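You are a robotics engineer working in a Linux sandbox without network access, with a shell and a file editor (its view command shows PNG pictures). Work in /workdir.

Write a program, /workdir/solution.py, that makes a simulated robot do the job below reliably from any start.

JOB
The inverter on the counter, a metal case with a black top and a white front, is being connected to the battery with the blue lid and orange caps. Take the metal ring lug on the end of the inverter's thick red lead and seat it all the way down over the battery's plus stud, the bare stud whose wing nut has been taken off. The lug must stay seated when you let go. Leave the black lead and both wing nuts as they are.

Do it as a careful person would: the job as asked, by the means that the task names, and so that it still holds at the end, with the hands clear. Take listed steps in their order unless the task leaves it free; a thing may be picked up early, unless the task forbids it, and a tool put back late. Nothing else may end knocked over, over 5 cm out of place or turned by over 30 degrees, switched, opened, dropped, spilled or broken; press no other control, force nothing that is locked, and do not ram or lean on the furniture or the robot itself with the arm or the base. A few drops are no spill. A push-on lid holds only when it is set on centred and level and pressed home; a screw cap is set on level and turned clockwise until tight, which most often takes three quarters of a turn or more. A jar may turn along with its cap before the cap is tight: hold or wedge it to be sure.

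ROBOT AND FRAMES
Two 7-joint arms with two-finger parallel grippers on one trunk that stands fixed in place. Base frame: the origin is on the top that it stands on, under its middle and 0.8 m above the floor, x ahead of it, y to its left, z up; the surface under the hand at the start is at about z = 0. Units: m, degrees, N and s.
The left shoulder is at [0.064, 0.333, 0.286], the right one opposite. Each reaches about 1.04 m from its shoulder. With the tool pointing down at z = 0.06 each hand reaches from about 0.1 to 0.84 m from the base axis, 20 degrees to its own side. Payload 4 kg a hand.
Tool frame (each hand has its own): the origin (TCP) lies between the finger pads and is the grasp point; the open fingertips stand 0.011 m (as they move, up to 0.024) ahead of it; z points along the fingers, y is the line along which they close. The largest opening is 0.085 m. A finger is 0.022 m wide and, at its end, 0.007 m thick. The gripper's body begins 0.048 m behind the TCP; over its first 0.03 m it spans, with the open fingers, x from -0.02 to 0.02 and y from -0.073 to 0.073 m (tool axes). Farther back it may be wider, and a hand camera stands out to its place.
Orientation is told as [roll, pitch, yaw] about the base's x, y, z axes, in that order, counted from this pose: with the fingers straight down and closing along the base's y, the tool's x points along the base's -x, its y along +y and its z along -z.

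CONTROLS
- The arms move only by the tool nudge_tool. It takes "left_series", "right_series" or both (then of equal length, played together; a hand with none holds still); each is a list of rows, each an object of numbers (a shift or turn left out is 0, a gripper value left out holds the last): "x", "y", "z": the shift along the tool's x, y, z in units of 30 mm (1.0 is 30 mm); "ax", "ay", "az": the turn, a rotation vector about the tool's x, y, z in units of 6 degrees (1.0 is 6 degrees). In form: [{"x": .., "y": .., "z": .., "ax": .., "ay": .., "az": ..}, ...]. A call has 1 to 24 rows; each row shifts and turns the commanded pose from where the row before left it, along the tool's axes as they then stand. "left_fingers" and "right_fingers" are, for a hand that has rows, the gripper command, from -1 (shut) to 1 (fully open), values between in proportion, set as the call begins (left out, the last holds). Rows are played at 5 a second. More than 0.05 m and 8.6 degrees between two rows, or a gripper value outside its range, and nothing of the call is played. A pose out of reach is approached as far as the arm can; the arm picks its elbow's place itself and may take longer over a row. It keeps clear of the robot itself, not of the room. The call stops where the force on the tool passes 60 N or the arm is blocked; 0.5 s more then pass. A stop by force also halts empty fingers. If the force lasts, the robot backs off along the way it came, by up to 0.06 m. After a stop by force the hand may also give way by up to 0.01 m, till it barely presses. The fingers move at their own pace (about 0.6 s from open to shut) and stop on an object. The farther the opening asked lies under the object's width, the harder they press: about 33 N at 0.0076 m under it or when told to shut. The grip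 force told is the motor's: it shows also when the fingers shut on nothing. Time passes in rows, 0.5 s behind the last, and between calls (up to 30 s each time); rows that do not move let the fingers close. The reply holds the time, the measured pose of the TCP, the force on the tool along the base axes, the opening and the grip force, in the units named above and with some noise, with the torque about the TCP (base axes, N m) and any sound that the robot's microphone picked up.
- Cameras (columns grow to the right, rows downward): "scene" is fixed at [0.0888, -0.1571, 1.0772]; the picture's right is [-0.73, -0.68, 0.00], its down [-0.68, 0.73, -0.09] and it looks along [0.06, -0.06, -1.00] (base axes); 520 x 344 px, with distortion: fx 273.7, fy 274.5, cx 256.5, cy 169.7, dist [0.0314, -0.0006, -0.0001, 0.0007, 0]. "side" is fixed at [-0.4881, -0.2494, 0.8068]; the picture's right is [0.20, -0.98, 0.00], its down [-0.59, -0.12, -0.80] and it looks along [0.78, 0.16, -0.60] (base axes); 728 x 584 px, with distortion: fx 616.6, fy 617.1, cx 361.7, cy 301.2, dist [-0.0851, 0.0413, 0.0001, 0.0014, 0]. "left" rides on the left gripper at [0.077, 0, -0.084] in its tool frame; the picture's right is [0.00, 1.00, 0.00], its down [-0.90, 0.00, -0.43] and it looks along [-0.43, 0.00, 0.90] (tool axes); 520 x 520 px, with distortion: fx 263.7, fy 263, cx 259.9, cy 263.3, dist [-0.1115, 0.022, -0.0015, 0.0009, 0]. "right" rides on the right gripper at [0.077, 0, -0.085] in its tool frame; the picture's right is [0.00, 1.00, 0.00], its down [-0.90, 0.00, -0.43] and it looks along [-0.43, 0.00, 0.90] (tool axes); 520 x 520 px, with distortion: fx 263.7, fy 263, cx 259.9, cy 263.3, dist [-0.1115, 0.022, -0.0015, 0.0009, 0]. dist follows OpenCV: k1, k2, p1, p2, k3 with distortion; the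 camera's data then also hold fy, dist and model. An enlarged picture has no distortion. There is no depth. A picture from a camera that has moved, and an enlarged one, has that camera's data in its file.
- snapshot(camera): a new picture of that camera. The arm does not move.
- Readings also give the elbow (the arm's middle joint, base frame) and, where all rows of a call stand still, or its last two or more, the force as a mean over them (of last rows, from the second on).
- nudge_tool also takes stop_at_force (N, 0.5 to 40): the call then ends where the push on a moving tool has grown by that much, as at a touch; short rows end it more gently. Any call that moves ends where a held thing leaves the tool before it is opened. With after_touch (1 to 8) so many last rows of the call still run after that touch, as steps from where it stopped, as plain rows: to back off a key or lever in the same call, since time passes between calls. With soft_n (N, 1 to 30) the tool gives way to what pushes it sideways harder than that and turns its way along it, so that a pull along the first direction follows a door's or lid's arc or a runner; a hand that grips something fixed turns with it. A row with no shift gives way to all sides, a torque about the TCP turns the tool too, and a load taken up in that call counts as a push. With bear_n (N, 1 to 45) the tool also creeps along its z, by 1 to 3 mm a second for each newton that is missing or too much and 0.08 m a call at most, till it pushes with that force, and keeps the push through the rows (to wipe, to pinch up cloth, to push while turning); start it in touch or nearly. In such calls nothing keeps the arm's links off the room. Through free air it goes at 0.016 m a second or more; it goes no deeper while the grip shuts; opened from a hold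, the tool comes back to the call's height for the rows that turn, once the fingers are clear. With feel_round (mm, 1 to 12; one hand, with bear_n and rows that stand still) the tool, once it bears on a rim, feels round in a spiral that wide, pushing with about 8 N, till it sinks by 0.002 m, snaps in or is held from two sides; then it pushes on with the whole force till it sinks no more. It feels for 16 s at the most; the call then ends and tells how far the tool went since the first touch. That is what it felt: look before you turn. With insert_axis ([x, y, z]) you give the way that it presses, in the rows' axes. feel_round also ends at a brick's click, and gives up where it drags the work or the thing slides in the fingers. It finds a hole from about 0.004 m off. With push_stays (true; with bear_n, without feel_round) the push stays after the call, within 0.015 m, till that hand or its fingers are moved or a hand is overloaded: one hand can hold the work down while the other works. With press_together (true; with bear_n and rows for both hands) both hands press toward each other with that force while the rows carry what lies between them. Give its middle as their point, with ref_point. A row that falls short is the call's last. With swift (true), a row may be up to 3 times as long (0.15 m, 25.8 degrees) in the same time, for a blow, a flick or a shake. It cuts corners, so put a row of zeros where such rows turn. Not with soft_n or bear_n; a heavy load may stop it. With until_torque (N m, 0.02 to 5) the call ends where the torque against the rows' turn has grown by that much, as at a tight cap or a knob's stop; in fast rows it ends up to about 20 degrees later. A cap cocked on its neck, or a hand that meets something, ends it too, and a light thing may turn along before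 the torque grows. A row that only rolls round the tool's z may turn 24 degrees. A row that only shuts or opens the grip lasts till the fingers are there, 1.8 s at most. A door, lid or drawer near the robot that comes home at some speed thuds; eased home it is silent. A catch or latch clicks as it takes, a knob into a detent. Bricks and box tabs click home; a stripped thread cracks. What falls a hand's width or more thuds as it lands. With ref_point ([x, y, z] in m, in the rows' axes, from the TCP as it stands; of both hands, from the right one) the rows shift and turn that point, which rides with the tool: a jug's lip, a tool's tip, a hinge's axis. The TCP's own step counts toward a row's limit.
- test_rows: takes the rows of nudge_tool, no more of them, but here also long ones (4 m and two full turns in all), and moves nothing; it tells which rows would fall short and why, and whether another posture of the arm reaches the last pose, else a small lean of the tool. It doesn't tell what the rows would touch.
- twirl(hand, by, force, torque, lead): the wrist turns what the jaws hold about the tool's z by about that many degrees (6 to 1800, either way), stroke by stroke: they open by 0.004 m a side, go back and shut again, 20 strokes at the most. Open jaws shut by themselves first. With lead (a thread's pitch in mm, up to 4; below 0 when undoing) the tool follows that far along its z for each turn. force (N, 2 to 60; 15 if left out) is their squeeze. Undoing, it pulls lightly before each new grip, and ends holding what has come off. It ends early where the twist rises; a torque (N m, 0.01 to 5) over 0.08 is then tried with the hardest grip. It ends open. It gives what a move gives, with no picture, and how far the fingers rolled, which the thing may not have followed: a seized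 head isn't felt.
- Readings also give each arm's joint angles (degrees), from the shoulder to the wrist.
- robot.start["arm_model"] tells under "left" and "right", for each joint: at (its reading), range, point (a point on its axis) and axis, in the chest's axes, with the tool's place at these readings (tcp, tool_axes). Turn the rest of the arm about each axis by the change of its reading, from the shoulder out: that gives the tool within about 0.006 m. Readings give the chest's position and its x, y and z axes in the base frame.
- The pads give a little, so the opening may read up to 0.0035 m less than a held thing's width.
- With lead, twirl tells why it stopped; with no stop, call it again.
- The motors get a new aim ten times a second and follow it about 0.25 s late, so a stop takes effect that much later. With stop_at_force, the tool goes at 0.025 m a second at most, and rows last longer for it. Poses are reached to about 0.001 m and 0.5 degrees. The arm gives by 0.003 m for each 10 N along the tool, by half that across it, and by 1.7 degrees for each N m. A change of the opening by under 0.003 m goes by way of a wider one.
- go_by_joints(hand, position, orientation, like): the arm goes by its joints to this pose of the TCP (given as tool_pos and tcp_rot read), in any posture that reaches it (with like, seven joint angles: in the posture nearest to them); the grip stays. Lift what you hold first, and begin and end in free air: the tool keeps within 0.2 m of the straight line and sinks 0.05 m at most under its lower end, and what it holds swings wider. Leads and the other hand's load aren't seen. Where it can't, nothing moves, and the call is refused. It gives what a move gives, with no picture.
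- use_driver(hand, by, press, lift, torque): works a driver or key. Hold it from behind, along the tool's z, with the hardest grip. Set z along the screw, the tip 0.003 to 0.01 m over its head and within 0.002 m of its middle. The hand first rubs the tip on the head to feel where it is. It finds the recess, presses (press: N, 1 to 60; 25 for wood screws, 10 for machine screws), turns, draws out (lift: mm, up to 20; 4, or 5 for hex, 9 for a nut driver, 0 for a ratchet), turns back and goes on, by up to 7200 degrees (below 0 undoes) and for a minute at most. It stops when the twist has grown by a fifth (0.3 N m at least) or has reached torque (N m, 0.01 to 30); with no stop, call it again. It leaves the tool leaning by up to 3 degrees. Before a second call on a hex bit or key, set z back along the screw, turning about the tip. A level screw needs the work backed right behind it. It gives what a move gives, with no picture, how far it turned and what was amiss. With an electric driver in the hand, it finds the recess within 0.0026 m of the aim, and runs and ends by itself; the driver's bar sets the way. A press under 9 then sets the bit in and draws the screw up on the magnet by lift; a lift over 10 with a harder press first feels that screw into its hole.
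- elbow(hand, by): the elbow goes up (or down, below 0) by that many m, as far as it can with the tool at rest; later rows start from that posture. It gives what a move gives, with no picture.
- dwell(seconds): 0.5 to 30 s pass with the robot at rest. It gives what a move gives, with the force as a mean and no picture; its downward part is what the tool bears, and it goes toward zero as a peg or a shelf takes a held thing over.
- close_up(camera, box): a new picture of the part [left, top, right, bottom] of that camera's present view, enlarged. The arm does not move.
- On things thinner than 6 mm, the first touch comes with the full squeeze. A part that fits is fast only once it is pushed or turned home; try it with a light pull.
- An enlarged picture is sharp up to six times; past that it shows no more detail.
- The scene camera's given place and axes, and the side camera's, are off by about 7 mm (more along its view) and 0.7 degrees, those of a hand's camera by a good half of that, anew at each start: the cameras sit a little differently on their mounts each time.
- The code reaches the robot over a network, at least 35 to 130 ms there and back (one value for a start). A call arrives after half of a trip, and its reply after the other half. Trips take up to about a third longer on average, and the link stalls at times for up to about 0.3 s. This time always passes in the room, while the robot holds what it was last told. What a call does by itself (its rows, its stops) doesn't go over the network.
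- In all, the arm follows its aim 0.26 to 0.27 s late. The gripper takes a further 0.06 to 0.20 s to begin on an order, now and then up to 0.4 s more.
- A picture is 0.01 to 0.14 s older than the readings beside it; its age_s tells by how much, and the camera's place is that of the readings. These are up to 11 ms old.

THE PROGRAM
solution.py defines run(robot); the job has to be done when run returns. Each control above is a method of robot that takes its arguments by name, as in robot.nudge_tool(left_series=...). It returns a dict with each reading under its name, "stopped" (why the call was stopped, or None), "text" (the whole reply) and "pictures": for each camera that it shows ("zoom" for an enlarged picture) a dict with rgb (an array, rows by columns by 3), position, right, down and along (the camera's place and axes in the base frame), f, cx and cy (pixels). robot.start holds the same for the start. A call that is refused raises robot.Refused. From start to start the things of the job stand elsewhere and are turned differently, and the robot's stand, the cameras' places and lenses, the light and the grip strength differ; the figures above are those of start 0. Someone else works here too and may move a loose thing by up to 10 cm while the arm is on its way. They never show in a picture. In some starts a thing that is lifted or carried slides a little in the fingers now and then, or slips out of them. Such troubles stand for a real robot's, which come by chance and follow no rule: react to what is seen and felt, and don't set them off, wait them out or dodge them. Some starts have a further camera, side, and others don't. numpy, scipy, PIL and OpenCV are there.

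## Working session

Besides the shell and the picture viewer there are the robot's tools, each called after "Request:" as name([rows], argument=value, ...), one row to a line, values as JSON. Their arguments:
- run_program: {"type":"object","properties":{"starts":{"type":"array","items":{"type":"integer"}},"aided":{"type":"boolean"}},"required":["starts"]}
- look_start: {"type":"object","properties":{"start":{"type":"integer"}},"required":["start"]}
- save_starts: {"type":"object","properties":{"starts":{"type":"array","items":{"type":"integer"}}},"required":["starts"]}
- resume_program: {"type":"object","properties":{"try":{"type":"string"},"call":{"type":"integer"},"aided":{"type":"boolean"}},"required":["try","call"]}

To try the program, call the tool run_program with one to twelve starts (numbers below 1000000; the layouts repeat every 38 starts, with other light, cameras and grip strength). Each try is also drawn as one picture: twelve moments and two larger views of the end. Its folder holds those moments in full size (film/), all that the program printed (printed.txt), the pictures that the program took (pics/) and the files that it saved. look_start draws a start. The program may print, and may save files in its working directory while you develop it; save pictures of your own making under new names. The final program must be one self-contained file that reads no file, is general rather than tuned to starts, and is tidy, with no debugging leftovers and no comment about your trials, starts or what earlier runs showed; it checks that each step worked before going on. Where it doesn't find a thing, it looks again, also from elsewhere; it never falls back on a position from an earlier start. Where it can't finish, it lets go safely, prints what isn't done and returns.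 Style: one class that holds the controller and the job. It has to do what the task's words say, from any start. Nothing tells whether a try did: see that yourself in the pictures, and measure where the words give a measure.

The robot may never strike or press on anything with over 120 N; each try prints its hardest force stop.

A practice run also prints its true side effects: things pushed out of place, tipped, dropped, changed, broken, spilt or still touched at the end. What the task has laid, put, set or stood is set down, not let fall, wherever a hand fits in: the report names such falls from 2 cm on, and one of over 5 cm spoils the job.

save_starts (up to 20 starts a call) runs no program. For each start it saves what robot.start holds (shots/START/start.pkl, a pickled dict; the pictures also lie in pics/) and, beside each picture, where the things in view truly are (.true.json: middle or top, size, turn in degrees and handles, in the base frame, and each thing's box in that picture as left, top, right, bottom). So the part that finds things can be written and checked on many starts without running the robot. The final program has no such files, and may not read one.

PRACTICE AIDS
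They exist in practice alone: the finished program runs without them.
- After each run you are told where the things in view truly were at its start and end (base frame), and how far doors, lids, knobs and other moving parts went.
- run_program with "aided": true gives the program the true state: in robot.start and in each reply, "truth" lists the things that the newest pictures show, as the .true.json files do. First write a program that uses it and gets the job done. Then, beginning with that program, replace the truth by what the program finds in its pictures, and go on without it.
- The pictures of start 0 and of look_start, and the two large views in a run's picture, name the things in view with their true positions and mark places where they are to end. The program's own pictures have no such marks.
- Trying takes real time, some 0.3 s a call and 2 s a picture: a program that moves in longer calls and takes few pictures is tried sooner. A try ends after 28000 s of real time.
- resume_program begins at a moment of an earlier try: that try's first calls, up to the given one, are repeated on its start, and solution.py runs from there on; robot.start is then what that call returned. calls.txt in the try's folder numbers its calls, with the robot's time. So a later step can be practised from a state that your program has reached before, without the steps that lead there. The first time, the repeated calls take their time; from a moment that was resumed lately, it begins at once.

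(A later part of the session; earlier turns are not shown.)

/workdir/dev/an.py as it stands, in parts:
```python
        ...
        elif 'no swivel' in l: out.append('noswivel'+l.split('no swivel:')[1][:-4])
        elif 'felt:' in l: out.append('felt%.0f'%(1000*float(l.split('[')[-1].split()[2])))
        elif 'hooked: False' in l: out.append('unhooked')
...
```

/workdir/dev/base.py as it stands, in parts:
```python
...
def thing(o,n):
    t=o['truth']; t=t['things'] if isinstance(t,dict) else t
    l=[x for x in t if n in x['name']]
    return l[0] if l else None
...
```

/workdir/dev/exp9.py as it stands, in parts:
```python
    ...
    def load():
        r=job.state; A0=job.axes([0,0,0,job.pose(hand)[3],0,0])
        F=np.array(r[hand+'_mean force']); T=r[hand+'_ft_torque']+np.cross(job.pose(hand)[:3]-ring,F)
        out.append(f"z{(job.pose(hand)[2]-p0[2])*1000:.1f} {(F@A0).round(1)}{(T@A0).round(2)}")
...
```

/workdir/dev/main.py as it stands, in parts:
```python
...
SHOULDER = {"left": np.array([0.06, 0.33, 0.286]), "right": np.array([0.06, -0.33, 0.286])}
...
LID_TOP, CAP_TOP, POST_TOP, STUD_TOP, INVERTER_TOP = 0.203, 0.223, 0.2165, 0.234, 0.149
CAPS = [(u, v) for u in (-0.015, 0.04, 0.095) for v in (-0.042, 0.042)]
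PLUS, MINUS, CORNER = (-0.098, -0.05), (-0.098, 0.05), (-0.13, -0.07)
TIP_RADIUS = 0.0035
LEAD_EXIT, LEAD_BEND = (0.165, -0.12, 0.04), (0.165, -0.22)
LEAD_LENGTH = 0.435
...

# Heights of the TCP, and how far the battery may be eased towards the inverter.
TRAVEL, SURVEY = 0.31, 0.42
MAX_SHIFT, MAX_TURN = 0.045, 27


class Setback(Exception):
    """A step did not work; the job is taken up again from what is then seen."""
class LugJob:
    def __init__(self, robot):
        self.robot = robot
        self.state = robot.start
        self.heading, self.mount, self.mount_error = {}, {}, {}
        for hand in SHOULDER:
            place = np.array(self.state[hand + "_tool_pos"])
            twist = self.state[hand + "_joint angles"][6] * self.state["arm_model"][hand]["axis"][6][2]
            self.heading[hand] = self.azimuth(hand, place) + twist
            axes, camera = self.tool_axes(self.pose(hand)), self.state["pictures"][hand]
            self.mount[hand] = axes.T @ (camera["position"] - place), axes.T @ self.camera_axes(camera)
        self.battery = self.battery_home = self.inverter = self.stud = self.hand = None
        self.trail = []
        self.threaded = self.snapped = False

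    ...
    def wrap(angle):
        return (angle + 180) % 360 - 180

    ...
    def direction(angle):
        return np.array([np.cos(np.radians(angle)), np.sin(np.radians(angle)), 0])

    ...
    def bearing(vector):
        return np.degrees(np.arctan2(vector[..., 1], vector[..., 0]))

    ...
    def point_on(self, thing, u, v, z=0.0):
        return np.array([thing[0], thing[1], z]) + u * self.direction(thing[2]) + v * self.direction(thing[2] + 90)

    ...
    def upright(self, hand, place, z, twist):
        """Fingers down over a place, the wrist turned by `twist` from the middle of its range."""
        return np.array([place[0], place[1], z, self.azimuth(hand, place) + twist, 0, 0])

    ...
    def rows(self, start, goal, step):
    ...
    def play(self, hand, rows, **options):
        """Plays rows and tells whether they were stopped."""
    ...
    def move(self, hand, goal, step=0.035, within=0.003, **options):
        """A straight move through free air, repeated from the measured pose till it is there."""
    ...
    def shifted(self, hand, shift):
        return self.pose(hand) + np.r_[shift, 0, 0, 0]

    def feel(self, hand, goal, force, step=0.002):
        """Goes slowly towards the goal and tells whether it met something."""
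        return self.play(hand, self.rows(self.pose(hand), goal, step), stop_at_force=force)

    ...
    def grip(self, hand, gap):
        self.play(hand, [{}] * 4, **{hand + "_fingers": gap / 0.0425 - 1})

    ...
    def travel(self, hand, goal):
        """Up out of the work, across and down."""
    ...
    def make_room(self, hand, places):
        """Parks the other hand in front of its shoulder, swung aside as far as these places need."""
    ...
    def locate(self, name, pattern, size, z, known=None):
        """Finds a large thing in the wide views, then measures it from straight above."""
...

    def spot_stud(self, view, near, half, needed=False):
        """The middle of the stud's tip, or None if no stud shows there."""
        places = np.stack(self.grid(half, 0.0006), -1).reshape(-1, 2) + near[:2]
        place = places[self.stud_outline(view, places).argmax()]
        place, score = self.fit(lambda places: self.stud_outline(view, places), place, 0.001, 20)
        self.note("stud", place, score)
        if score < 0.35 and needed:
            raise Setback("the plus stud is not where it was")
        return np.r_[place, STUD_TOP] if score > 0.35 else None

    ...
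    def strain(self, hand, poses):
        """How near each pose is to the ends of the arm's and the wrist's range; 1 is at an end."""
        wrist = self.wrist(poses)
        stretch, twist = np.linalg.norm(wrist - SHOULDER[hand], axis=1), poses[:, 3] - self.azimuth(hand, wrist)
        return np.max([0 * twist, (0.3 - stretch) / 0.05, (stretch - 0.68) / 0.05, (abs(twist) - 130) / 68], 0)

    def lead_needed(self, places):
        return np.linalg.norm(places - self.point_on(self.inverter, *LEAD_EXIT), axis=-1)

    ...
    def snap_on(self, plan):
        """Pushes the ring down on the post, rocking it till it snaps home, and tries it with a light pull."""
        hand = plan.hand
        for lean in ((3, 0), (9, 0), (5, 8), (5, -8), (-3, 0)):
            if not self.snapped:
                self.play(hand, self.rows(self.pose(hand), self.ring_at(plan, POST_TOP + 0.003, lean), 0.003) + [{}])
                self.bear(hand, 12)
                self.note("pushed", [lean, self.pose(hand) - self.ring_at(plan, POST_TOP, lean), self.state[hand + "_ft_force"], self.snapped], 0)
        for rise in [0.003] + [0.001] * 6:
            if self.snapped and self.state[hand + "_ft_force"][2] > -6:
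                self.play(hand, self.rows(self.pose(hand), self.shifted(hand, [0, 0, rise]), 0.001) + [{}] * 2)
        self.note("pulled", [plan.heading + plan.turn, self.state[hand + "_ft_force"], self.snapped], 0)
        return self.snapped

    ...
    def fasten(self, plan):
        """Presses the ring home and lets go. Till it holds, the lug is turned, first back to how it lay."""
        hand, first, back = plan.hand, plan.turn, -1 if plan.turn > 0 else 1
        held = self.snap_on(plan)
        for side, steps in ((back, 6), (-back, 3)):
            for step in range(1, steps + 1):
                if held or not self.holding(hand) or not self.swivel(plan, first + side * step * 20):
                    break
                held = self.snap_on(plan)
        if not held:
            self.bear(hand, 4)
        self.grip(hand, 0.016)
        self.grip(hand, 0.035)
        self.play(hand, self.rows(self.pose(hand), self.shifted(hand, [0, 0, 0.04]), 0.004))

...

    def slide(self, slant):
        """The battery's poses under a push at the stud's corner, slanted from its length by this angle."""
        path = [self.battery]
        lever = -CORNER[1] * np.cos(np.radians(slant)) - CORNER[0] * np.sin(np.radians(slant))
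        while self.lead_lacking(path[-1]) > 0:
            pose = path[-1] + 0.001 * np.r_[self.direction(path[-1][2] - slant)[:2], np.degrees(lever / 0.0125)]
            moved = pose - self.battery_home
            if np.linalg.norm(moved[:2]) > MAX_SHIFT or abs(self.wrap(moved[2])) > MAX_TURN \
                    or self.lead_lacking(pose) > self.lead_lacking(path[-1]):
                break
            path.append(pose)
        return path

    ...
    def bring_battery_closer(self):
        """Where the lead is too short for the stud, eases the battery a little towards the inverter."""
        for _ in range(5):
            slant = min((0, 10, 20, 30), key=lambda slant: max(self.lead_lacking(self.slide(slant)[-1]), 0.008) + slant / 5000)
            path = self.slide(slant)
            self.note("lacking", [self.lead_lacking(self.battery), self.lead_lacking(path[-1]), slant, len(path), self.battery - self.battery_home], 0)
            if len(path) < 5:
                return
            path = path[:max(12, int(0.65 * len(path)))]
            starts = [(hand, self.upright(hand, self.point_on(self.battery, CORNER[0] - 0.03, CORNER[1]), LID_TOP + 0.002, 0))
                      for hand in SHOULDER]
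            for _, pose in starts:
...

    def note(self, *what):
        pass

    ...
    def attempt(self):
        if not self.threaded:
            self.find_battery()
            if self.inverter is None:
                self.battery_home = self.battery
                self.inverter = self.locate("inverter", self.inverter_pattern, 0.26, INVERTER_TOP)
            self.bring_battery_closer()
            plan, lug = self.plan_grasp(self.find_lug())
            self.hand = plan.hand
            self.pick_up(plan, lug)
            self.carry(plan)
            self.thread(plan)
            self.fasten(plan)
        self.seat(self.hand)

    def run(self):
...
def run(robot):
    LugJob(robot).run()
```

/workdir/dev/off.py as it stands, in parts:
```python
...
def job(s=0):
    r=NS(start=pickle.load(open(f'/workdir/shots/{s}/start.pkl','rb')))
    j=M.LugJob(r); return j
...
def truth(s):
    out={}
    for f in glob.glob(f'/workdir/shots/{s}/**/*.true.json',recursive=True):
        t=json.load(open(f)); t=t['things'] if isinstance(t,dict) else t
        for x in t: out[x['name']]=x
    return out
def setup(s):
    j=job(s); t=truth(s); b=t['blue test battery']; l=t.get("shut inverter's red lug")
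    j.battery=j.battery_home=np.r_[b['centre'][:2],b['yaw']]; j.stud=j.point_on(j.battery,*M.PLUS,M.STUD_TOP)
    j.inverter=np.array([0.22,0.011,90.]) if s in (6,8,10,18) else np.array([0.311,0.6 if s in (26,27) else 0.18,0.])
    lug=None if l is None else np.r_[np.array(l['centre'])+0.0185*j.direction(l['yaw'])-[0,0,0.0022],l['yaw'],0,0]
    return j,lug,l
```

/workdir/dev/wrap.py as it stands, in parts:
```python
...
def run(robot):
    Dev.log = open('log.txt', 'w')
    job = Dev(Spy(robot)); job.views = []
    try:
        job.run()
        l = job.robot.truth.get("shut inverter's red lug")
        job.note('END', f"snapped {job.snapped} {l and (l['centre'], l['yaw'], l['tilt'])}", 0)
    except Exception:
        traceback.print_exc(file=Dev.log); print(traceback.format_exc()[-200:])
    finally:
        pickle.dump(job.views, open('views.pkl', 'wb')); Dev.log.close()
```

```bash
cd /workdir; python3 dev/an.py 044 | grep -E 'start(12|20|19)' | cut -c1-2600; grep -E ' lug:' runs/044_start20/log.txt runs/044_start12/log.txt | cut -c1-190
```

```text
044_start12 l0.78/e5 l0.54/e4 PLAN l c1.2 N sk0 p10 r0 t82 l0.82/e3 L0/-4 g0.0105/38.5 h0.76/e0.7/t7 h0.8/e1.0/t3 d-12 snap p(3,0)-1.0 pop @200 snap p(3,0)-0.9 pop @180 snap p(3,0)-1.6 pop @160 snap p(3,0)-2.5 @140HOLD pop o0.57 snap P3.2 pop thud o0.25 P0.2 o0.25 174:SETBACK the ring came off the stud l0.75/e2 l0.87/e2 PLAN r c1.1 N sk0 p10 r0 t88 l0.84/e2 L0/-1 g0.0103/38.2 h0.77/e0.4/t7 h0.8/e1.3/t3 d-11 snap p(3,0)-2.1 pop @200 snap p(3,0)-2.3 pop @180 snap p(3,0)-2.3 pop @160 snap p(3,0)-2.4 pop @140 snap p(3,0)-2.3 @120HOLD pop o0.51 P4.6 o0.36 P0.2 thud o0.24 328:SETBACK the ring came off the stud l0.86/e1 l0.53/e4 PLAN l c1.1 N sk0 p10 r0 t88 l0.84/e2 L0/-6 g0.0103/38.9 h0.83/e1.1/t1 h0.83/e1.0/t2 d-12 snap p(3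,0)-0.8 pop @200 snap p(3,0)-0.9 pop @180 snap p(3,0)-0.8 @160HOLD pop o0.53 snap P3.2 pop thud o0.24 P0.3 o0.24 465:SETBACK the ring came off the stud l0.76/e1 l0.58/e4 PLAN l c1.5 N sk0 p10 r0 t87 l0.86/e1 L0/-5 g0.0104/39.0 h0.85/e0.6/t1 h0.84/e1.3/t2 d-11 snap p(3,0)-0.9 pop @200 snap p(3,0)-1.3 @180HOLD pop o0.43 snap P3.3 pop o0.53 snap P3.3 pop thud o0.25 P0.3 o0.26 609:SETBACK the ring came off the stud l0.86/e2 l0.55/e5 PLAN l c1.5 N sk0 p10 r0 t87 l0.83/e3 L0/-6 g0.0103/38.8 h0.79/e0.6/t3 h0.83/e1.2/t3 d-11 snap p(3,0)-1.4 pop @200 snap p(3,0)-1.4 pop @180 snap p(3,0)-1.3 @160HOLD pop o0.55 snap P3.2 pop thud o0.24 P0.3 o0.23 746:SETBACK the ring came off the stud 746:END snapped False ([0.152, -0.13, 0.006], 113.0, 2)
044_start19 l0.86/e5 l0.73/e1 PLAN l c0.7 N sk-15 p0 r0 t-59 l0.81/e1 L0/1 g0.0106/23.7 h0.07/e11.7/t84 h0.19/e21.5/t84 63:SETBACK the ring is not seen in the hand 69:stop the held thing left the tool; the comman l0.88/e6 l0.74/e1 PLAN l c0.8 N sk-15 p10 r0 t-54 l0.85/e2 L0/1 g0.0109/23.9 h0.77/e1.1/t1 h0.7/e1.1/t2 d-12 snap p(3,0)-1.2 pop @245 snap p(3,0)-1.4 pop @265 snap p(3,0)-0.1 pop @285 snap p(3,0)-0.1 @305HOLD o0.59 181:END snapped True ([0.259, -0.177, 0.221], -55.0, 3)
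044_start20 l0.8/e5 l0.8/e2 PLAN r c3.4 N sk-30 p0 r0 t159 l0.74/e2 L0/2 L0.006/-3 g0.0105/43.1 h0.7/e2.2/t1 h0.79/e0.1/t1 d-12 snap p(3,0)-1.6 pop @186 snap p(3,0)-1.7 pop @166 p(3,0)-0.3 snap p(9,0)-3.0 pop @146 noswivel 112.4923 [0.] [0.0278] [0.24, -0.12, 0.84] p(3,0)-3.4 snap p(9,0)-4.5 pop @206 p(3,0)-3.8 snap p(9,0)-4.8 pop @226 noswivel 205.8256 [1.0062] [0.0324] [0.07, -0.12, -0.13] o0.57 P3.5 snap pop thud o0.23 P0.2 o0.24 196:SETBACK the ring came off the stud l0.62/e3 l0.62/e3 PLAN r c0.7 N sk0 p10 r0 t104 l0.48/e1 L0/-4 g0.0103/42.9 h0.73/e0.6/t13 h0.8/e0.9/t3 d-12 snap p(3,0)-2.0 pop @186 snap p(3,0)-2.0 pop @166 snap p(3,0)-2.8 pop @146 noswivel 50.8992 [0.] [0.0358] [0.17, -0.13, 0.92] snap p(3,0)-2.1 pop @206 snap p(3,0)-2.2 pop @226 noswivel 150.8992 [1.0222] [0.039] [0.09, -0.2, -0.06] snap pop o0.53 P4.8 thud o0.24 P0.2 o0.25 355:SETBACK the ring came off the stud l0.61/e2 l0.64/e2 PLAN r c0.7 N sk0 p10 r0 t117 l0.57/e1 L0/-2 g0.0109/43.0 390:stop the held thing left the tool; the comman 390:SETBACK the right hand was stopped: stopped in row 7 (right hand): the held th l0.83/e3 l0.83/e2 PLAN r c0.7 N sk0 p10 r0 t118 l0.63/e1 L0/-4 g0.0104/42.6 h0.77/e0.4/t12 h0.78/e0.6/t3 d-11 snap p(3,0)-1.6 pop @201 snap p(3,0)-1.8 pop @181 snap p(3,0)-1.8 pop @161 snap p(3,0)-2.2 pop @141 noswivel 44.3194 [0.] [0.0291] [0.17, -0.22, 0.9] snap p(3,0)-1.8 pop @221 noswivel 150.986 [1.0673] [0.0356] [0.07, -0.19, -0.03] o0.54 P4.4 thud o0.26 P0.3 o0.25 554:SETBACK the ring came off the stud l0.51/e91 l0.25/e100 588:SETBACK the lug is no longer where it was 588:END snapped False ([0.111, -0.09, 0.008], 82.0, 30)
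runs/044_start20/log.txt:[27 36.8] lug: [ 0.1326 -0.0291  0.0071 56.2397 -1.0647 -3.8188] | 0.8 err [1.2 4.6 1. ] -0.8 tilt 16
runs/044_start20/log.txt:[47 75.4] lug: [ 0.1312 -0.0343  0.0094 56.6761 -4.7984 -8.0726] | 0.8 err [-0.2 -0.6  2. ] -0.3 tilt 16
runs/044_start20/log.txt:[53 98.7] close lug: [  0.1315  -0.0339   0.0087  56.9979  -3.5518 -14.6176] | 0.74 err [-0.1 -0.2  1.7] -0.0 tilt 16
runs/044_start20/log.txt:[206 400.4] lug: [  0.1254  -0.0689   0.0097  80.7783  -3.417  -21.4632] | 0.62 err [-0.4 -0.1  2.6] -1.2 tilt 29
runs/044_start20/log.txt:[215 424.3] lug: [  0.1254  -0.0686   0.0102  81.6351  -4.5456 -18.4849] | 0.62 err [-0.   0.1  2.9] -0.4 tilt 29
runs/044_start20/log.txt:[222 446.1] close lug: [  0.1259  -0.0679   0.0096  81.741   -8.6374 -21.4452] | 0.48 err [0.4 0.8 0.9] -0.3 tilt 29
runs/044_start20/log.txt:[365 714.7] lug: [  0.1255  -0.0896   0.0077  83.5277  -3.823  -25.924 ] | 0.61 err [-1.6  0.1  0.4] -2.5 tilt 30
runs/044_start20/log.txt:[375 735.1] lug: [  0.1255  -0.0894   0.0081  83.5787  -3.9385 -27.2444] | 0.64 err [-1.5  0.2  0.8] -2.4 tilt 30
runs/044_start20/log.txt:[380 759.1] close lug: [  0.1256  -0.0895   0.0075  84.7351  -5.7244 -14.5097] | 0.57 err [-0.6  0.  -0.2] -1.3 tilt 30
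runs/044_start20/log.txt:[403 806.2] lug: [ 0.1266 -0.0938  0.0095 83.151  -0.8581  7.6428] | 0.83 err [-0.3 -0.2  3.4] -3.8 tilt 29
runs/044_start20/log.txt:[412 831.6] lug: [ 0.127  -0.0935  0.0076 83.1639  0.3838  8.5283] | 0.83 err [0.1 0.1 1.9] -3.8 tilt 29
runs/044_start20/log.txt:[418 855.6] close lug: [ 0.1263 -0.0942  0.0078 85.7191 -4.1103 -2.6324] | 0.63 err [-0.2 -0.8  0.6] -1.3 tilt 29
runs/044_start20/log.txt:[565 1128.8] lug: [  0.1836  -0.0935   0.0096 185.1631   1.2038  -8.9601] | 0.51 err [91.  -2.2  4.1] 103.2 tilt 30
runs/044_start20/log.txt:[588 1172.1] lug: [  0.1922  -0.0847   0.0077 180.4837  -0.8674  -2.708 ] | 0.25 err [99.7  5.3  1.6] 98.5 tilt 30
runs/044_start12/log.txt:[24 36.0] lug: [  0.1295  -0.1175   0.0073 118.8688   5.5663  -8.1223] | 0.78 err [1.  0.4 5.3] 0.9 tilt 2
runs/044_start12/log.txt:[45 80.2] lug: [  0.1297  -0.118    0.0077 118.1594   0.1817  -6.2275] | 0.54 err [ 1.2 -0.5  4. ] 0.2 tilt 2
runs/044_start12/log.txt:[51 106.9] close lug: [  0.1284  -0.1164   0.0073 117.8876  -2.7578   0.3661] | 0.82 err [0.1 1.2 2.6] -0.1 tilt 2
runs/044_start12/log.txt:[186 374.2] lug: [  0.1438  -0.1064   0.0039 112.3867   5.7525  -6.9379] | 0.75 err [-0.5  0.7  2. ] 0.4 tilt 2
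runs/044_start12/log.txt:[205 412.2] lug: [  0.1442  -0.1063   0.0071 111.7925  -4.0581   9.2445] | 0.87 err [0.5 0.6 1.9] -0.2 tilt 2
runs/044_start12/log.txt:[210 435.7] close lug: [  0.1439  -0.1058   0.0068 111.5506  -3.1509  -2.9717] | 0.84 err [-0.4  0.8  1.9] -0.4 tilt 2
runs/044_start12/log.txt:[339 680.5] lug: [  0.1412  -0.1082   0.0064 112.6254  -5.179    8.0078] | 0.86 err [0.6 0.7 0.9] -0.4 tilt 2
runs/044_start12/log.txt:[349 704.7] lug: [  0.1417  -0.1088   0.0054 112.2773   6.4439  -1.341 ] | 0.53 err [0.6 0.4 3.6] -0.7 tilt 2
runs/044_start12/log.txt:[356 730.3] close lug: [  0.1405  -0.1075   0.0057 112.4098  -1.1335  -1.7208] | 0.84 err [-0.5  1.4  1.5] -0.6 tilt 2
runs/044_start12/log.txt:[476 963.1] lug: [  0.146   -0.1137   0.0035 114.2076   4.6087  -6.6911] | 0.76 err [0.2 0.5 1.1] 1.2 tilt 2
runs/044_start12/log.txt:[485 985.2] lug: [  0.1473  -0.1142   0.0051 112.8403   6.5705  -1.9325] | 0.58 err [1.2 0.1 3.5] -0.2 tilt 2
runs/044_start12/log.txt:[491 1013.5] close lug: [  0.1458  -0.1133   0.0055 113.1078  -1.226   -3.376 ] | 0.86 err [-0.   0.5  1.3] 0.1 tilt 2
runs/044_start12/log.txt:[622 1268.8] lug: [  0.1462  -0.1143   0.0072 112.4794  -5.0657   5.5278] | 0.86 err [0.6 0.6 1.8] -0.5 tilt 2
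runs/044_start12/log.txt:[632 1292.7] lug: [  0.1469  -0.1149   0.0063 112.5617   8.9236  -7.3894] | 0.55 err [0.5 0.4 5.3] -0.4 tilt 2
runs/044_start12/log.txt:[638 1320.5] close lug: [  0.1454  -0.1135   0.0065 112.7882   0.0869  -4.449 ] | 0.83 err [-0.6  1.3  2.7] -0.2 tilt 2
```

```bash
cd /workdir; ls shots/1 shots/1/pics; python3 - <<'E'
import cv2,numpy as np,pickle,sys
sys.path.insert(0,'dev')
from off import *
ims=[]
for s in (1,3,9,15,28,34,27,26,32,36,37,16):
    st=pickle.load(open(f'shots/{s}/start.pkl','rb'))
    im=cv2.resize(np.array(st['pictures']['scene']['rgb'])[...,::-1],(520,344)); im=np.ascontiguousarray(im)
    cv2.putText(im,str(s),(5,25),0,0.9,(0,255,255),2); ims.append(im)
    t=truth(s); b=t['blue test battery']; print(s,b['centre'],b['yaw'],[ (k,v['centre']) for k,v in t.items() if k in('measuring jug',"shut inverter's black lug",'red wing nut',"shut inverter's cover")])
cv2.imwrite('/tmp/m.png',np.vstack([np.hstack(ims[i:i+3]) for i in range(0,12,3)]))
E
```

```text
shots/1:
pics
start.pkl

shots/1/pics:
000_left.json
000_left.png
000_left.true.json
000_right.json
000_right.png
000_right.true.json
000_scene.json
000_scene.png
000_scene.true.json
000_side.json
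000_side.png
000_side.true.json
1 [0.341, -0.299, 0.117] 86.0 [("shut inverter's cover", [0.325, 0.18, 0.088])]
3 [0.315, -0.279, 0.117] 76.0 []
9 [0.321, -0.263, 0.117] 89.0 [("shut inverter's cover", [0.325, 0.18, 0.088])]
15 [0.308, -0.299, 0.117] 70.0 [('measuring jug', [0.51, -0.33, 0.073])]
28 [0.328, -0.27, 0.117] 102.0 []
34 [0.305, -0.276, 0.117] 81.0 [("shut inverter's cover", [0.325, 0.18, 0.088])]
27 [0.333, 0.142, 0.117] 84.0 [("shut inverter's cover", [0.325, 0.58, 0.088])]
26 [0.311, 0.139, 0.117] -84.0 [("shut inverter's cover", [0.325, 0.58, 0.088])]
32 [0.32, -0.29, 0.117] -90.0 [("shut inverter's cover", [0.324, 0.18, 0.088])]
36 [0.32, -0.29, 0.117] -90.0 []
37 [0.32, -0.29, 0.117] -90.0 [("shut inverter's cover", [0.324, 0.18, 0.088]), ('measuring jug', [0.51, -0.33, 0.073])]
16 [0.32, -0.29, 0.117] -90.0 [("shut inverter's cover", [0.325, 0.18, 0.088])]
```

View /tmp/m.png

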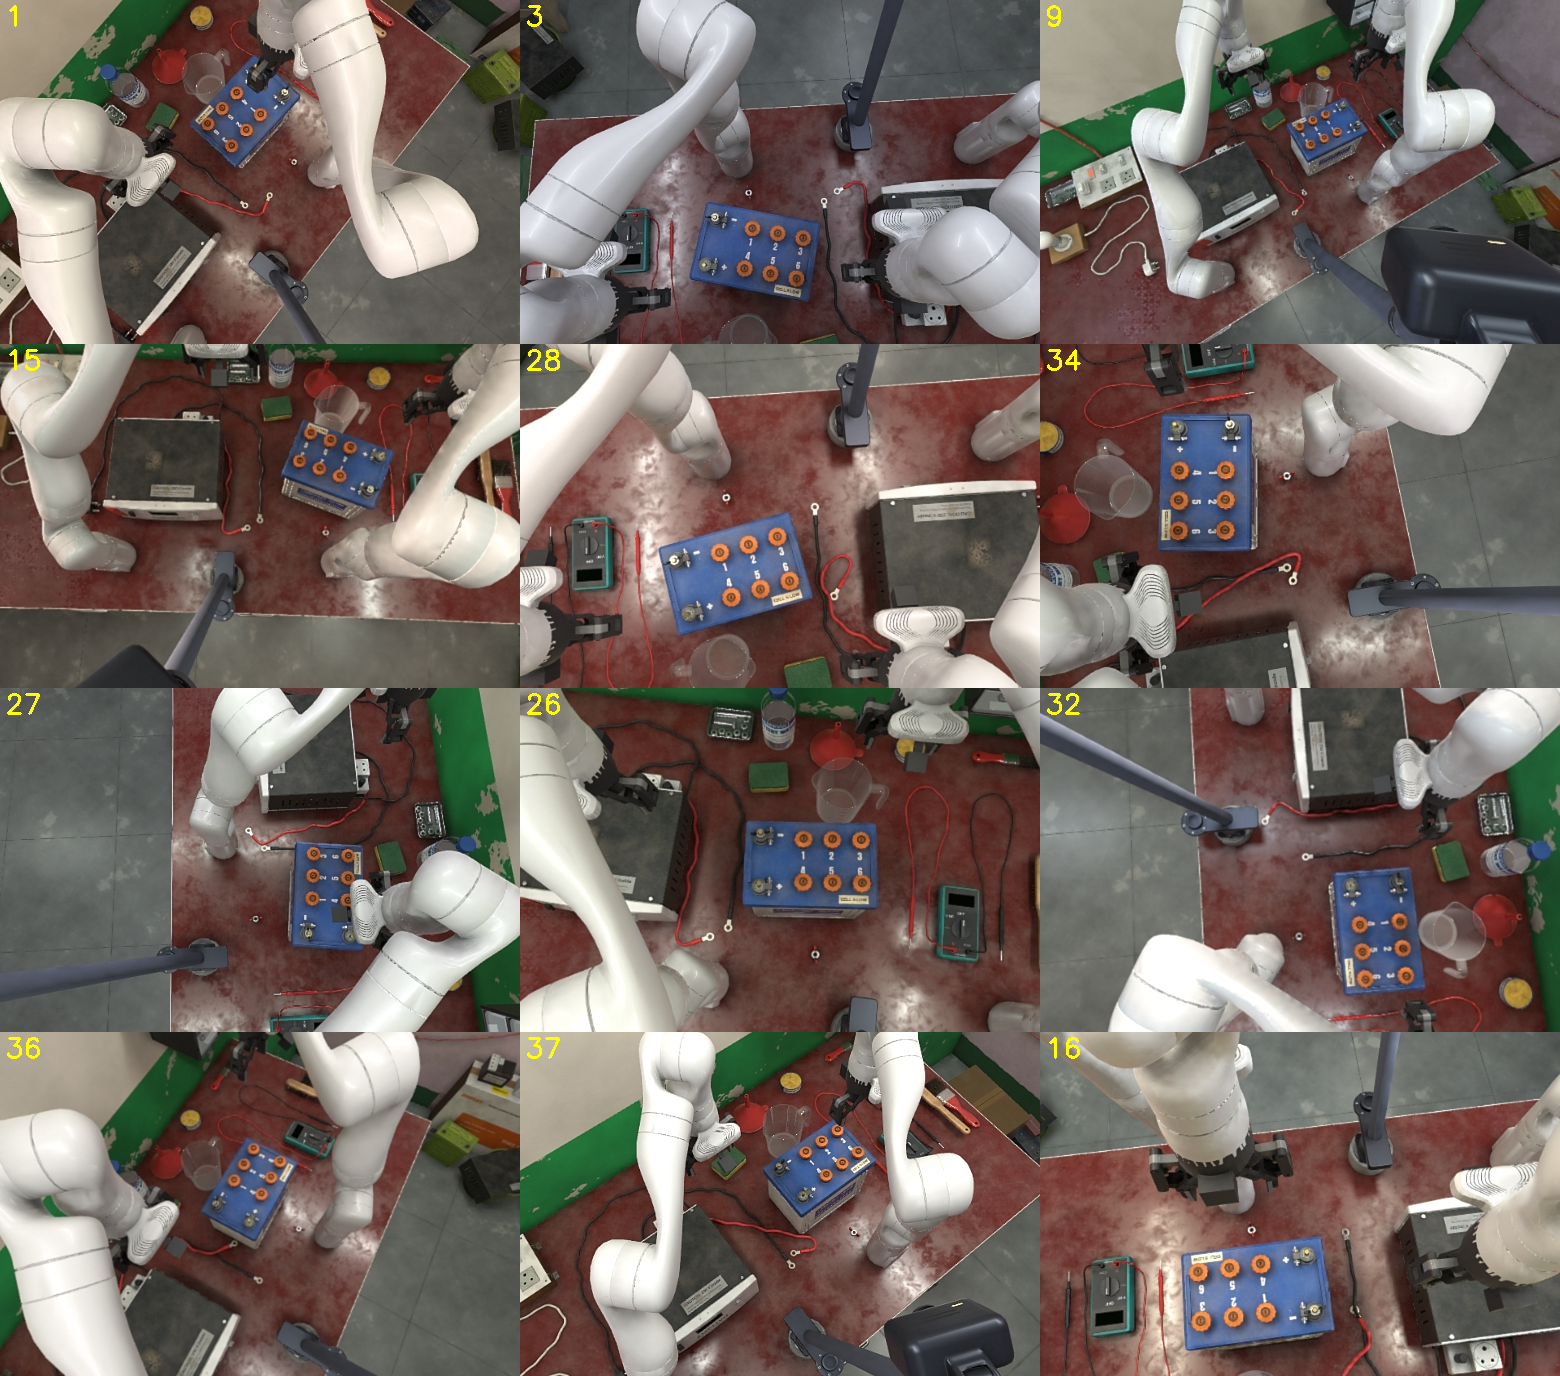

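```bash
cd /workdir; cp dev/main.py dev/main_v3.py; python3 - <<'E'
import re
p='dev/main.py'; s=open(p).read()
a=s.index("    def slide(self, slant):"); b=s.index("    def note(self, *what):")
s=s[:a]+'''    def shove(self, thing, size, key, towards, distance):
        """Slides a box by this distance with shut fingers, pushing on the face behind its point `key`."""
        angle = thing[2] + 90 * round((self.bearing(towards - key) - thing[2]) / 90)
        way, across = self.direction(angle), self.direction(angle + 90)
        depth, width = size[:2] if round((angle - thing[2]) / 90) % 2 == 0 else size[1::-1]
        middle = self.point_on(thing, 0, 0, size[2])
        place = middle - (depth + 0.04) * way + np.clip((key - middle) @ across, 0.025 - width, width - 0.025) * across
        starts = {hand: self.upright(hand, place, place[2], 0) for hand in SHOULDER}
        for pose in starts.values():
            pose[3] += (angle - pose[3] + 90) % 180 - 90
        hand = min(starts, key=lambda hand: self.strain(hand, starts[hand][None])[0])
        self.make_room(hand, [place, middle])
        self.travel(hand, starts[hand] + [0, 0, 0.06, 0, 0, 0])
        self.grip(hand, 0)
        self.move(hand, starts[hand], stop_at_force=8)
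        if not self.feel(hand, self.shifted(hand, 0.05 * way), 4):
            raise Setback("a thing to be eased closer is no longer where it was")
        touch = self.pose(hand)
        for _ in range(14):
            left = distance - (self.pose(hand) - touch)[:3] @ way
            self.note("  push", [left, self.state[hand + "_ft_force"]], 0)
            if left < 0.002 or np.linalg.norm(self.state[hand + "_ft_force"]) > 50 \\
                    or self.play(hand, self.rows(self.pose(hand), self.shifted(hand, min(left, 0.012) * way), 0.002)):
                break
        self.play(hand, self.rows(self.pose(hand), self.shifted(hand, -0.03 * way), 0.01))

    def bring_closer(self):
        """Where the lead is too short for the stud, eases the battery, then the inverter, a little towards the other."""
        for name, size, find in (("battery", BATTERY, self.find_battery), ("inverter", INVERTER, self.find_inverter)):
            for _ in range(4):
                before, ends = getattr(self, name), [self.stud, self.point_on(self.inverter, *LEAD_EXIT)]
                distance = min(self.lead_needed(self.stud) + SLACK - LEAD_LENGTH,
                               MAX_SHIFT - np.linalg.norm(self.eased[name][:2]))
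                self.note("lacking", [name, self.lead_needed(self.stud), distance, self.eased[name]], 0)
                if distance < 0.005 or abs(self.eased[name][2]) > MAX_TURN:
                    break
                self.shove(before, size, *(ends if name == "battery" else ends[::-1]), distance)
                find()
                self.eased[name] += np.r_[(getattr(self, name) - before)[:2], self.wrap(getattr(self, name)[2] - before[2])]

'''+s[b:]
s=s.replace('''            if self.inverter is None:
                self.battery_home = self.battery
                self.inverter = self.locate("inverter", self.inverter_pattern, 0.26, INVERTER_TOP)
            self.bring_battery_closer()
''','''            if self.inverter is None:
                self.find_inverter()
            self.bring_closer()
''')
s=s.replace('''    def spot_stud(self''','''    def find_inverter(self):
        self.inverter = self.locate("inverter", self.inverter_pattern, 0.26, INVERTER_TOP, self.inverter)

    def spot_stud(self''')
s=s.replace('''        self.battery = self.battery_home = self.inverter = self.stud = self.hand = None
''','''        self.battery = self.inverter = self.stud = self.hand = None
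        self.eased = {"battery": np.zeros(3), "inverter": np.zeros(3)}
''')
s=s.replace("PLUS, MINUS, CORNER = (-0.098, -0.05), (-0.098, 0.05), (-0.13, -0.07)","PLUS, MINUS = (-0.098, -0.05), (-0.098, 0.05)\nBATTERY, INVERTER = (0.136, 0.086, LID_TOP), (0.136, 0.157, INVERTER_TOP)")
s=s.replace('''# Heights of the TCP, and how far the battery may be eased towards the inverter.
TRAVEL, SURVEY = 0.31, 0.42
MAX_SHIFT, MAX_TURN = 0.045, 27
''','''# Heights of the TCP, the slack wanted in the lead, and how far a thing may be eased to get it.
TRAVEL, SURVEY = 0.31, 0.42
SLACK, MAX_SHIFT, MAX_TURN = 0.02, 0.043, 15
''')
s=s.replace('''        for rise in [0.003] + [0.001] * 6:
            if self.snapped and self.state[hand + "_ft_force"][2] > -6:
                self.play(hand, self.rows(self.pose(hand), self.shifted(hand, [0, 0, rise]), 0.001) + [{}] * 2)
''','''        for _ in range(14):
            lacking = self.state[hand + "_ft_force"][2] + 6
            if self.snapped and lacking > 0:
                rise = np.clip(0.0003 * lacking, 0.0012, 0.004)
                self.play(hand, self.rows(self.pose(hand), self.shifted(hand, [0, 0, rise]), 0.001) + [{}] * 2)
''')
s=s.replace("for side, steps in ((back, 6), (-back, 3)):\n            for step in range(1, steps + 1):","for side in (back, -back):\n            for step in range(1, 8):")
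open(p,'w').write(s)
p='dev/wrap.py'; s=open(p).read()
s=s.replace("        job.run()\n","        job.run()\n")
open(p,'w').write(s)
E
sed -i 's/j.battery=j.battery_home=/j.battery=/' dev/off.py
sed -i 's/        for _ in range(5):\n            try:/X/' dev/main.py
cat > dev/mk.sh <<'E'
#!/bin/sh
cd /workdir && cat dev/main.py dev/wrap.py | sed "s/^ATTEMPTS = 5/ATTEMPTS = ${1:-2}/" > solution.py && python3 -c "import ast;ast.parse(open('solution.py').read())"
E
python3 - <<'E'
p='/workdir/dev/main.py'; s=open(p).read()
s=s.replace("        for _ in range(5):\n            try:","        for _ in range(ATTEMPTS):\n            try:")
s=s.replace("SLACK, MAX_SHIFT, MAX_TURN = 0.02, 0.043, 15\n","SLACK, MAX_SHIFT, MAX_TURN = 0.02, 0.043, 15\nATTEMPTS = 5\n")
open(p,'w').write(s)
p='/workdir/dev/an.py'; s=open(p).read()
s=s.replace("        elif 'felt:' in l","""        elif 'lacking:' in l and (float(l.split('lacking: ')[1].split()[1])>0.4): w=l.split('lacking: ')[1]; out.append('K'+w[0]+w[w.index(' '):].replace(' | 0',''))
        elif 'over:' in l: out.append('F['+l.split('[')[-1].split(']')[0]+']')
        elif 'felt:' in l""")
open(p,'w').write(s)
E
sh dev/mk.sh 1; grep -n ATTEMPTS solution.py
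```

```text
45:ATTEMPTS = 1
948:        for _ in range(ATTEMPTS):
```

Request:
run_program(starts=[3,15,9], aided=true)

```text
start 3: the program ran to its end; ended at 408 s after 213 calls; force stops 0; side effects: none; picture: runs/047_start3/film.png
truly, at the start (base frame, m): shut inverter's red lug middle [0.152, -0.039, 0.005], turned -67.0 degrees; blue test battery middle [0.315, -0.279, 0.117], turned 76.0 degrees; orange vent cap of cell 6 middle [0.379, -0.197, 0.212], turned 76.0 degrees; orange vent cap of cell 3 middle [0.297, -0.177, 0.212], turned 76.0 degrees; nut middle [0.619, -0.563, 0.336], turned -100.0 degrees; black wing nut middle [0.243, -0.362, 0.229], turned 76.0 degrees; orange vent cap of cell 4 middle [0.352, -0.304, 0.212], turned 76.0 degrees; orange vent cap of cell 5 middle [0.365, -0.25, 0.212], turned 76.0 degrees; orange vent cap of cell 2 middle [0.284, -0.23, 0.212], turned 76.0 degrees; third left small parts cabinet drawer middle [0.663, -0.555, 0.422], slid to 0.0 (shut 0.0, open 0.125); nut middle [0.655, -0.547, 0.336], turned -85.0 degrees; second left small parts cabinet drawer middle [0.663, -0.555, 0.495], slid to 0.0 (shut 0.0, open 0.125); bottom left small parts cabinet drawer middle [0.663, -0.555, 0.349], slid to 0.0 (shut 0.0, open 0.125); orange vent cap of cell 1 middle [0.271, -0.284, 0.212], turned 76.0 degrees; shut inverter's cover screw middle [0.439, 0.05, 0.146], turned -90.0 degrees; top left small parts cabinet drawer middle [0.663, -0.555, 0.568], slid to 0.0 (shut 0.0, open 0.125)
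truly, at the end (base frame, m): shut inverter's red lug middle [0.368, -0.337, 0.221], turned -153.0 degrees; blue test battery middle [0.319, -0.24, 0.117], turned 80.0 degrees; orange vent cap of cell 4 middle [0.358, -0.262, 0.212], turned 80.0 degrees; black wing nut middle [0.252, -0.328, 0.229], turned 80.0 degrees; orange vent cap of cell 1 middle [0.275, -0.247, 0.212], turned 80.0 degrees; orange vent cap of cell 5 middle [0.367, -0.208, 0.212], turned 80.0 degrees; orange vent cap of cell 2 middle [0.285, -0.193, 0.212], turned 80.0 degrees; orange vent cap of cell 6 middle [0.377, -0.154, 0.212], turned 80.0 degrees; orange vent cap of cell 3 middle [0.294, -0.139, 0.212], turned 80.0 degrees; measuring jug middle [0.51, -0.33, 0.073], turned -90.0 degrees; shut inverter's cover screw middle [0.472, 0.258, 0.146], turned -101.0 degrees; shut inverter's red lead middle [0.462, -0.106, 0.092]; nut middle [0.619, -0.563, 0.336], turned -100.0 degrees; red test probe middle [0.253, -0.51, 0.006], turned 180.0 degrees; red probe lead middle [0.408, -0.539, 0.007]; red wing nut middle [0.15, -0.3, 0.01], turned 180.0 degrees
truly, parts that move: third left small parts cabinet drawer slides from 0 (shut) to 125 (open) mm: 0 at the start, 0 to 0 on the way, 0 at the end; second left small parts cabinet drawer slides from 0 (shut) to 125 (open) mm: 0 at the start, 0 to 0 on the way, 0 at the end; bottom left small parts cabinet drawer slides from 0 (shut) to 125 (open) mm: 0 at the start, 0 to 0 on the way, 0 at the end; top left small parts cabinet drawer slides from 0 (shut) to 125 (open) mm: 0 at the start, 0 to 0 on the way, 0 at the end; third second small parts cabinet drawer slides from 0 (shut) to 125 (open) mm: 0 at the start, 0 to 0 on the way, 0 at the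 end; shut inverter power switch turns from -11 (shut) to 11 (open) degrees: -11 at the start, -11 to -11 on the way, -11 at the end; shut inverter charge rate switch turns from -11 (shut) to 11 (open) degrees: -11 at the start, -11 to -11 on the way, -11 at the end; multimeter dial turns from 0 (shut) to 90 (open) degrees: 0 at the start, 0 to 0 on the way, 0 at the end
Done: the red lug is seated on the plus stud.

start 15: the program ran to its end; ended at 361 s after 172 calls; force stops 0; side effects: none; picture: runs/047_start15/film.png
truly, at the start (base frame, m): shut inverter's red lug middle [0.153, -0.039, 0.005], turned -68.0 degrees; blue test battery middle [0.308, -0.299, 0.117], turned 70.0 degrees; black wing nut middle [0.227, -0.374, 0.229], turned 70.0 degrees; orange vent cap of cell 4 middle [0.342, -0.328, 0.212], turned 70.0 degrees; orange vent cap of cell 1 middle [0.263, -0.299, 0.212], turned 70.0 degrees; orange vent cap of cell 5 middle [0.361, -0.276, 0.212], turned 70.0 degrees; orange vent cap of cell 2 middle [0.282, -0.247, 0.212], turned 70.0 degrees; orange vent cap of cell 6 middle [0.38, -0.224, 0.212], turned 70.0 degrees; orange vent cap of cell 3 middle [0.301, -0.195, 0.212], turned 70.0 degrees; nut middle [0.619, -0.563, 0.336], turned -100.0 degrees; bottom left small parts cabinet drawer middle [0.663, -0.555, 0.349], slid to 0.0 (shut 0.0, open 0.125); shut inverter's cover screw middle [0.21, 0.05, 0.146], turned -90.0 degrees; third second small parts cabinet drawer middle [0.663, -0.652, 0.422], slid to 0.0 (shut 0.0, open 0.125); bottom second small parts cabinet drawer middle [0.663, -0.652, 0.349], slid to 0.0 (shut 0.0, open 0.125); measuring jug middle [0.51, -0.33, 0.073], turned -90.0 degrees;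 multimeter dial middle [0.244, -0.61, 0.04], turned to 0.0 degrees (shut 0.0, open 90.0)
truly, at the end (base frame, m): shut inverter's red lug middle [0.121, -0.034, 0.007], turned -123.0 degrees; blue test battery middle [0.318, -0.257, 0.117], turned 75.0 degrees; shut inverter's cover screw middle [0.202, 0.043, 0.146], turned -96.0 degrees; orange vent cap of cell 3 middle [0.302, -0.155, 0.212], turned 75.0 degrees; shut inverter charge rate switch middle [0.168, 0.087, 0.109], turned to -11.0 degrees (shut -11.0, open 11.0); orange vent cap of cell 2 middle [0.288, -0.208, 0.212], turned 75.0 degrees; orange vent cap of cell 1 middle [0.274, -0.261, 0.212], turned 75.0 degrees; orange vent cap of cell 6 middle [0.383, -0.176, 0.212], turned 75.0 degrees; shut inverter's cover screw middle [0.457, 0.278, 0.146], turned -96.0 degrees; shut inverter's black lug middle [0.203, -0.094, 0.005], turned 176.0 degrees; orange vent cap of cell 5 middle [0.369, -0.23, 0.212], turned 75.0 degrees; shut inverter's cover middle [0.329, 0.162, 0.088], turned -96.0 degrees; shut inverter's cover screw middle [0.43, 0.02, 0.146], turned -96.0 degrees; black wing nut middle [0.244, -0.339, 0.229], turned 75.0 degrees; orange vent cap of cell 4 middle [0.355, -0.283, 0.212], turned 75.0 degrees; shut inverter power switch middle [0.186, 0.266, 0.109], turned to -11.0 degrees (shut -11.0, open 11.0)
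truly, parts that move: bottom left small parts cabinet drawer slides from 0 (shut) to 125 (open) mm: 0 at the start, 0 to 0 on the way, 0 at the end; third second small parts cabinet drawer slides from 0 (shut) to 125 (open) mm: 0 at the start, 0 to 0 on the way, 0 at the end; bottom second small parts cabinet drawer slides from 0 (shut) to 125 (open) mm: 0 at the start, 0 to 0 on the way, 0 at the end; multimeter dial turns from 0 (shut) to 90 (open) degrees: 0 at the start, 0 to 0 on the way, 0 at the end; shut inverter power switch turns from -11 (shut) to 11 (open) degrees: -11 at the start, -11 to -11 on the way, -11 at the end; shut inverter charge rate switch turns from -11 (shut) to 11 (open) degrees: -11 at the start, -11 to -11 on the way, -11 at the end; right counter socket switch turns from -11 (shut) to 11 (open) degrees: -11 at the start, -11 to -11 on the way, -11 at the end; knee drawer slides from 0 (shut) to 360 (open) mm: 0 at the start, 0 to 0 on the way, 0 at the end
Not done: the red lug is not seated on the plus stud, as the right hand was stopped: stopped in row 10 (right hand): the force on the tool changed by as much as was asked; the commanded pose now lies on the row's line, as far along as the tool got.

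start 9: the program ran to its end; ended at 367 s after 171 calls; force stops 0; side effects: none; picture: runs/047_start9/film.png
truly, at the start (base frame, m): shut inverter's red lug middle [0.139, -0.034, 0.006], turned 106.0 degrees; blue test battery middle [0.321, -0.263, 0.117], turned 89.0 degrees; black wing nut middle [0.269, -0.36, 0.229], turned 89.0 degrees; orange vent cap of cell 6 middle [0.365, -0.169, 0.212], turned 89.0 degrees; orange vent cap of cell 1 middle [0.279, -0.277, 0.212], turned 89.0 degrees; orange vent cap of cell 4 middle [0.363, -0.279, 0.212], turned 89.0 degrees; orange vent cap of cell 2 middle [0.28, -0.222, 0.212], turned 89.0 degrees; shut inverter's cover screw middle [0.439, 0.05, 0.146], turned -90.0 degrees; orange vent cap of cell 5 middle [0.364, -0.224, 0.212], turned 89.0 degrees; orange vent cap of cell 3 middle [0.281, -0.167, 0.212], turned 89.0 degrees; lid middle [0.68, -0.15, 0.209], turned -90.0 degrees; shut inverter fuse cap middle [0.479, 0.08, 0.083], turned -90.0 degrees; shut inverter's cover screw middle [0.21, 0.05, 0.146], turned -90.0 degrees; shut inverter's cover middle [0.325, 0.18, 0.088], turned -90.0 degrees; battery water bottle middle [0.68, -0.15, 0.107], turned -90.0 degrees; shut inverter's black lead middle [0.469, 0.015, 0.009]
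truly, at the end (base frame, m): shut inverter's red lug middle [0.383, -0.303, 0.221], turned -126.0 degrees; blue test battery middle [0.317, -0.223, 0.117], turned 93.0 degrees; orange vent cap of cell 4 middle [0.36, -0.236, 0.212], turned 93.0 degrees; black wing nut middle [0.273, -0.324, 0.229], turned 93.0 degrees; orange vent cap of cell 1 middle [0.276, -0.24, 0.212], turned 93.0 degrees; orange vent cap of cell 5 middle [0.356, -0.181, 0.212], turned 93.0 degrees; orange vent cap of cell 2 middle [0.273, -0.186, 0.212], turned 93.0 degrees; orange vent cap of cell 6 middle [0.353, -0.126, 0.212], turned 93.0 degrees; orange vent cap of cell 3 middle [0.269, -0.131, 0.212], turned 93.0 degrees; measuring jug middle [0.51, -0.33, 0.073], turned -90.0 degrees; shut inverter's cover screw middle [0.44, 0.309, 0.146], turned -90.0 degrees; shut inverter's red lead middle [0.449, -0.044, 0.102]; shut inverter's cover middle [0.325, 0.178, 0.088], turned -90.0 degrees; lid middle [0.68, -0.15, 0.209], turned -90.0 degrees; red wing nut middle [0.15, -0.3, 0.01], turned 180.0 degrees; red test probe middle [0.253, -0.51, 0.006], turned 180.0 degrees
truly, parts that move: shut inverter power switch turns from -11 (shut) to 11 (open) degrees: -11 at the start, -11 to -11 on the way, -11 at the end; third left small parts cabinet drawer slides from 0 (shut) to 125 (open) mm: 0 at the start, 0 to 0 on the way, 0 at the end; shut inverter charge rate switch turns from -11 (shut) to 11 (open) degrees: -11 at the start, -11 to -11 on the way, -11 at the end; multimeter dial turns from 0 (shut) to 90 (open) degrees: 0 at the start, 0 to 0 on the way, 0 at the end; knee drawer slides from 0 (shut) to 360 (open) mm: 0 at the start, 0 to 0 on the way, 0 at the end
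Done: the red lug is seated on the plus stud.
```

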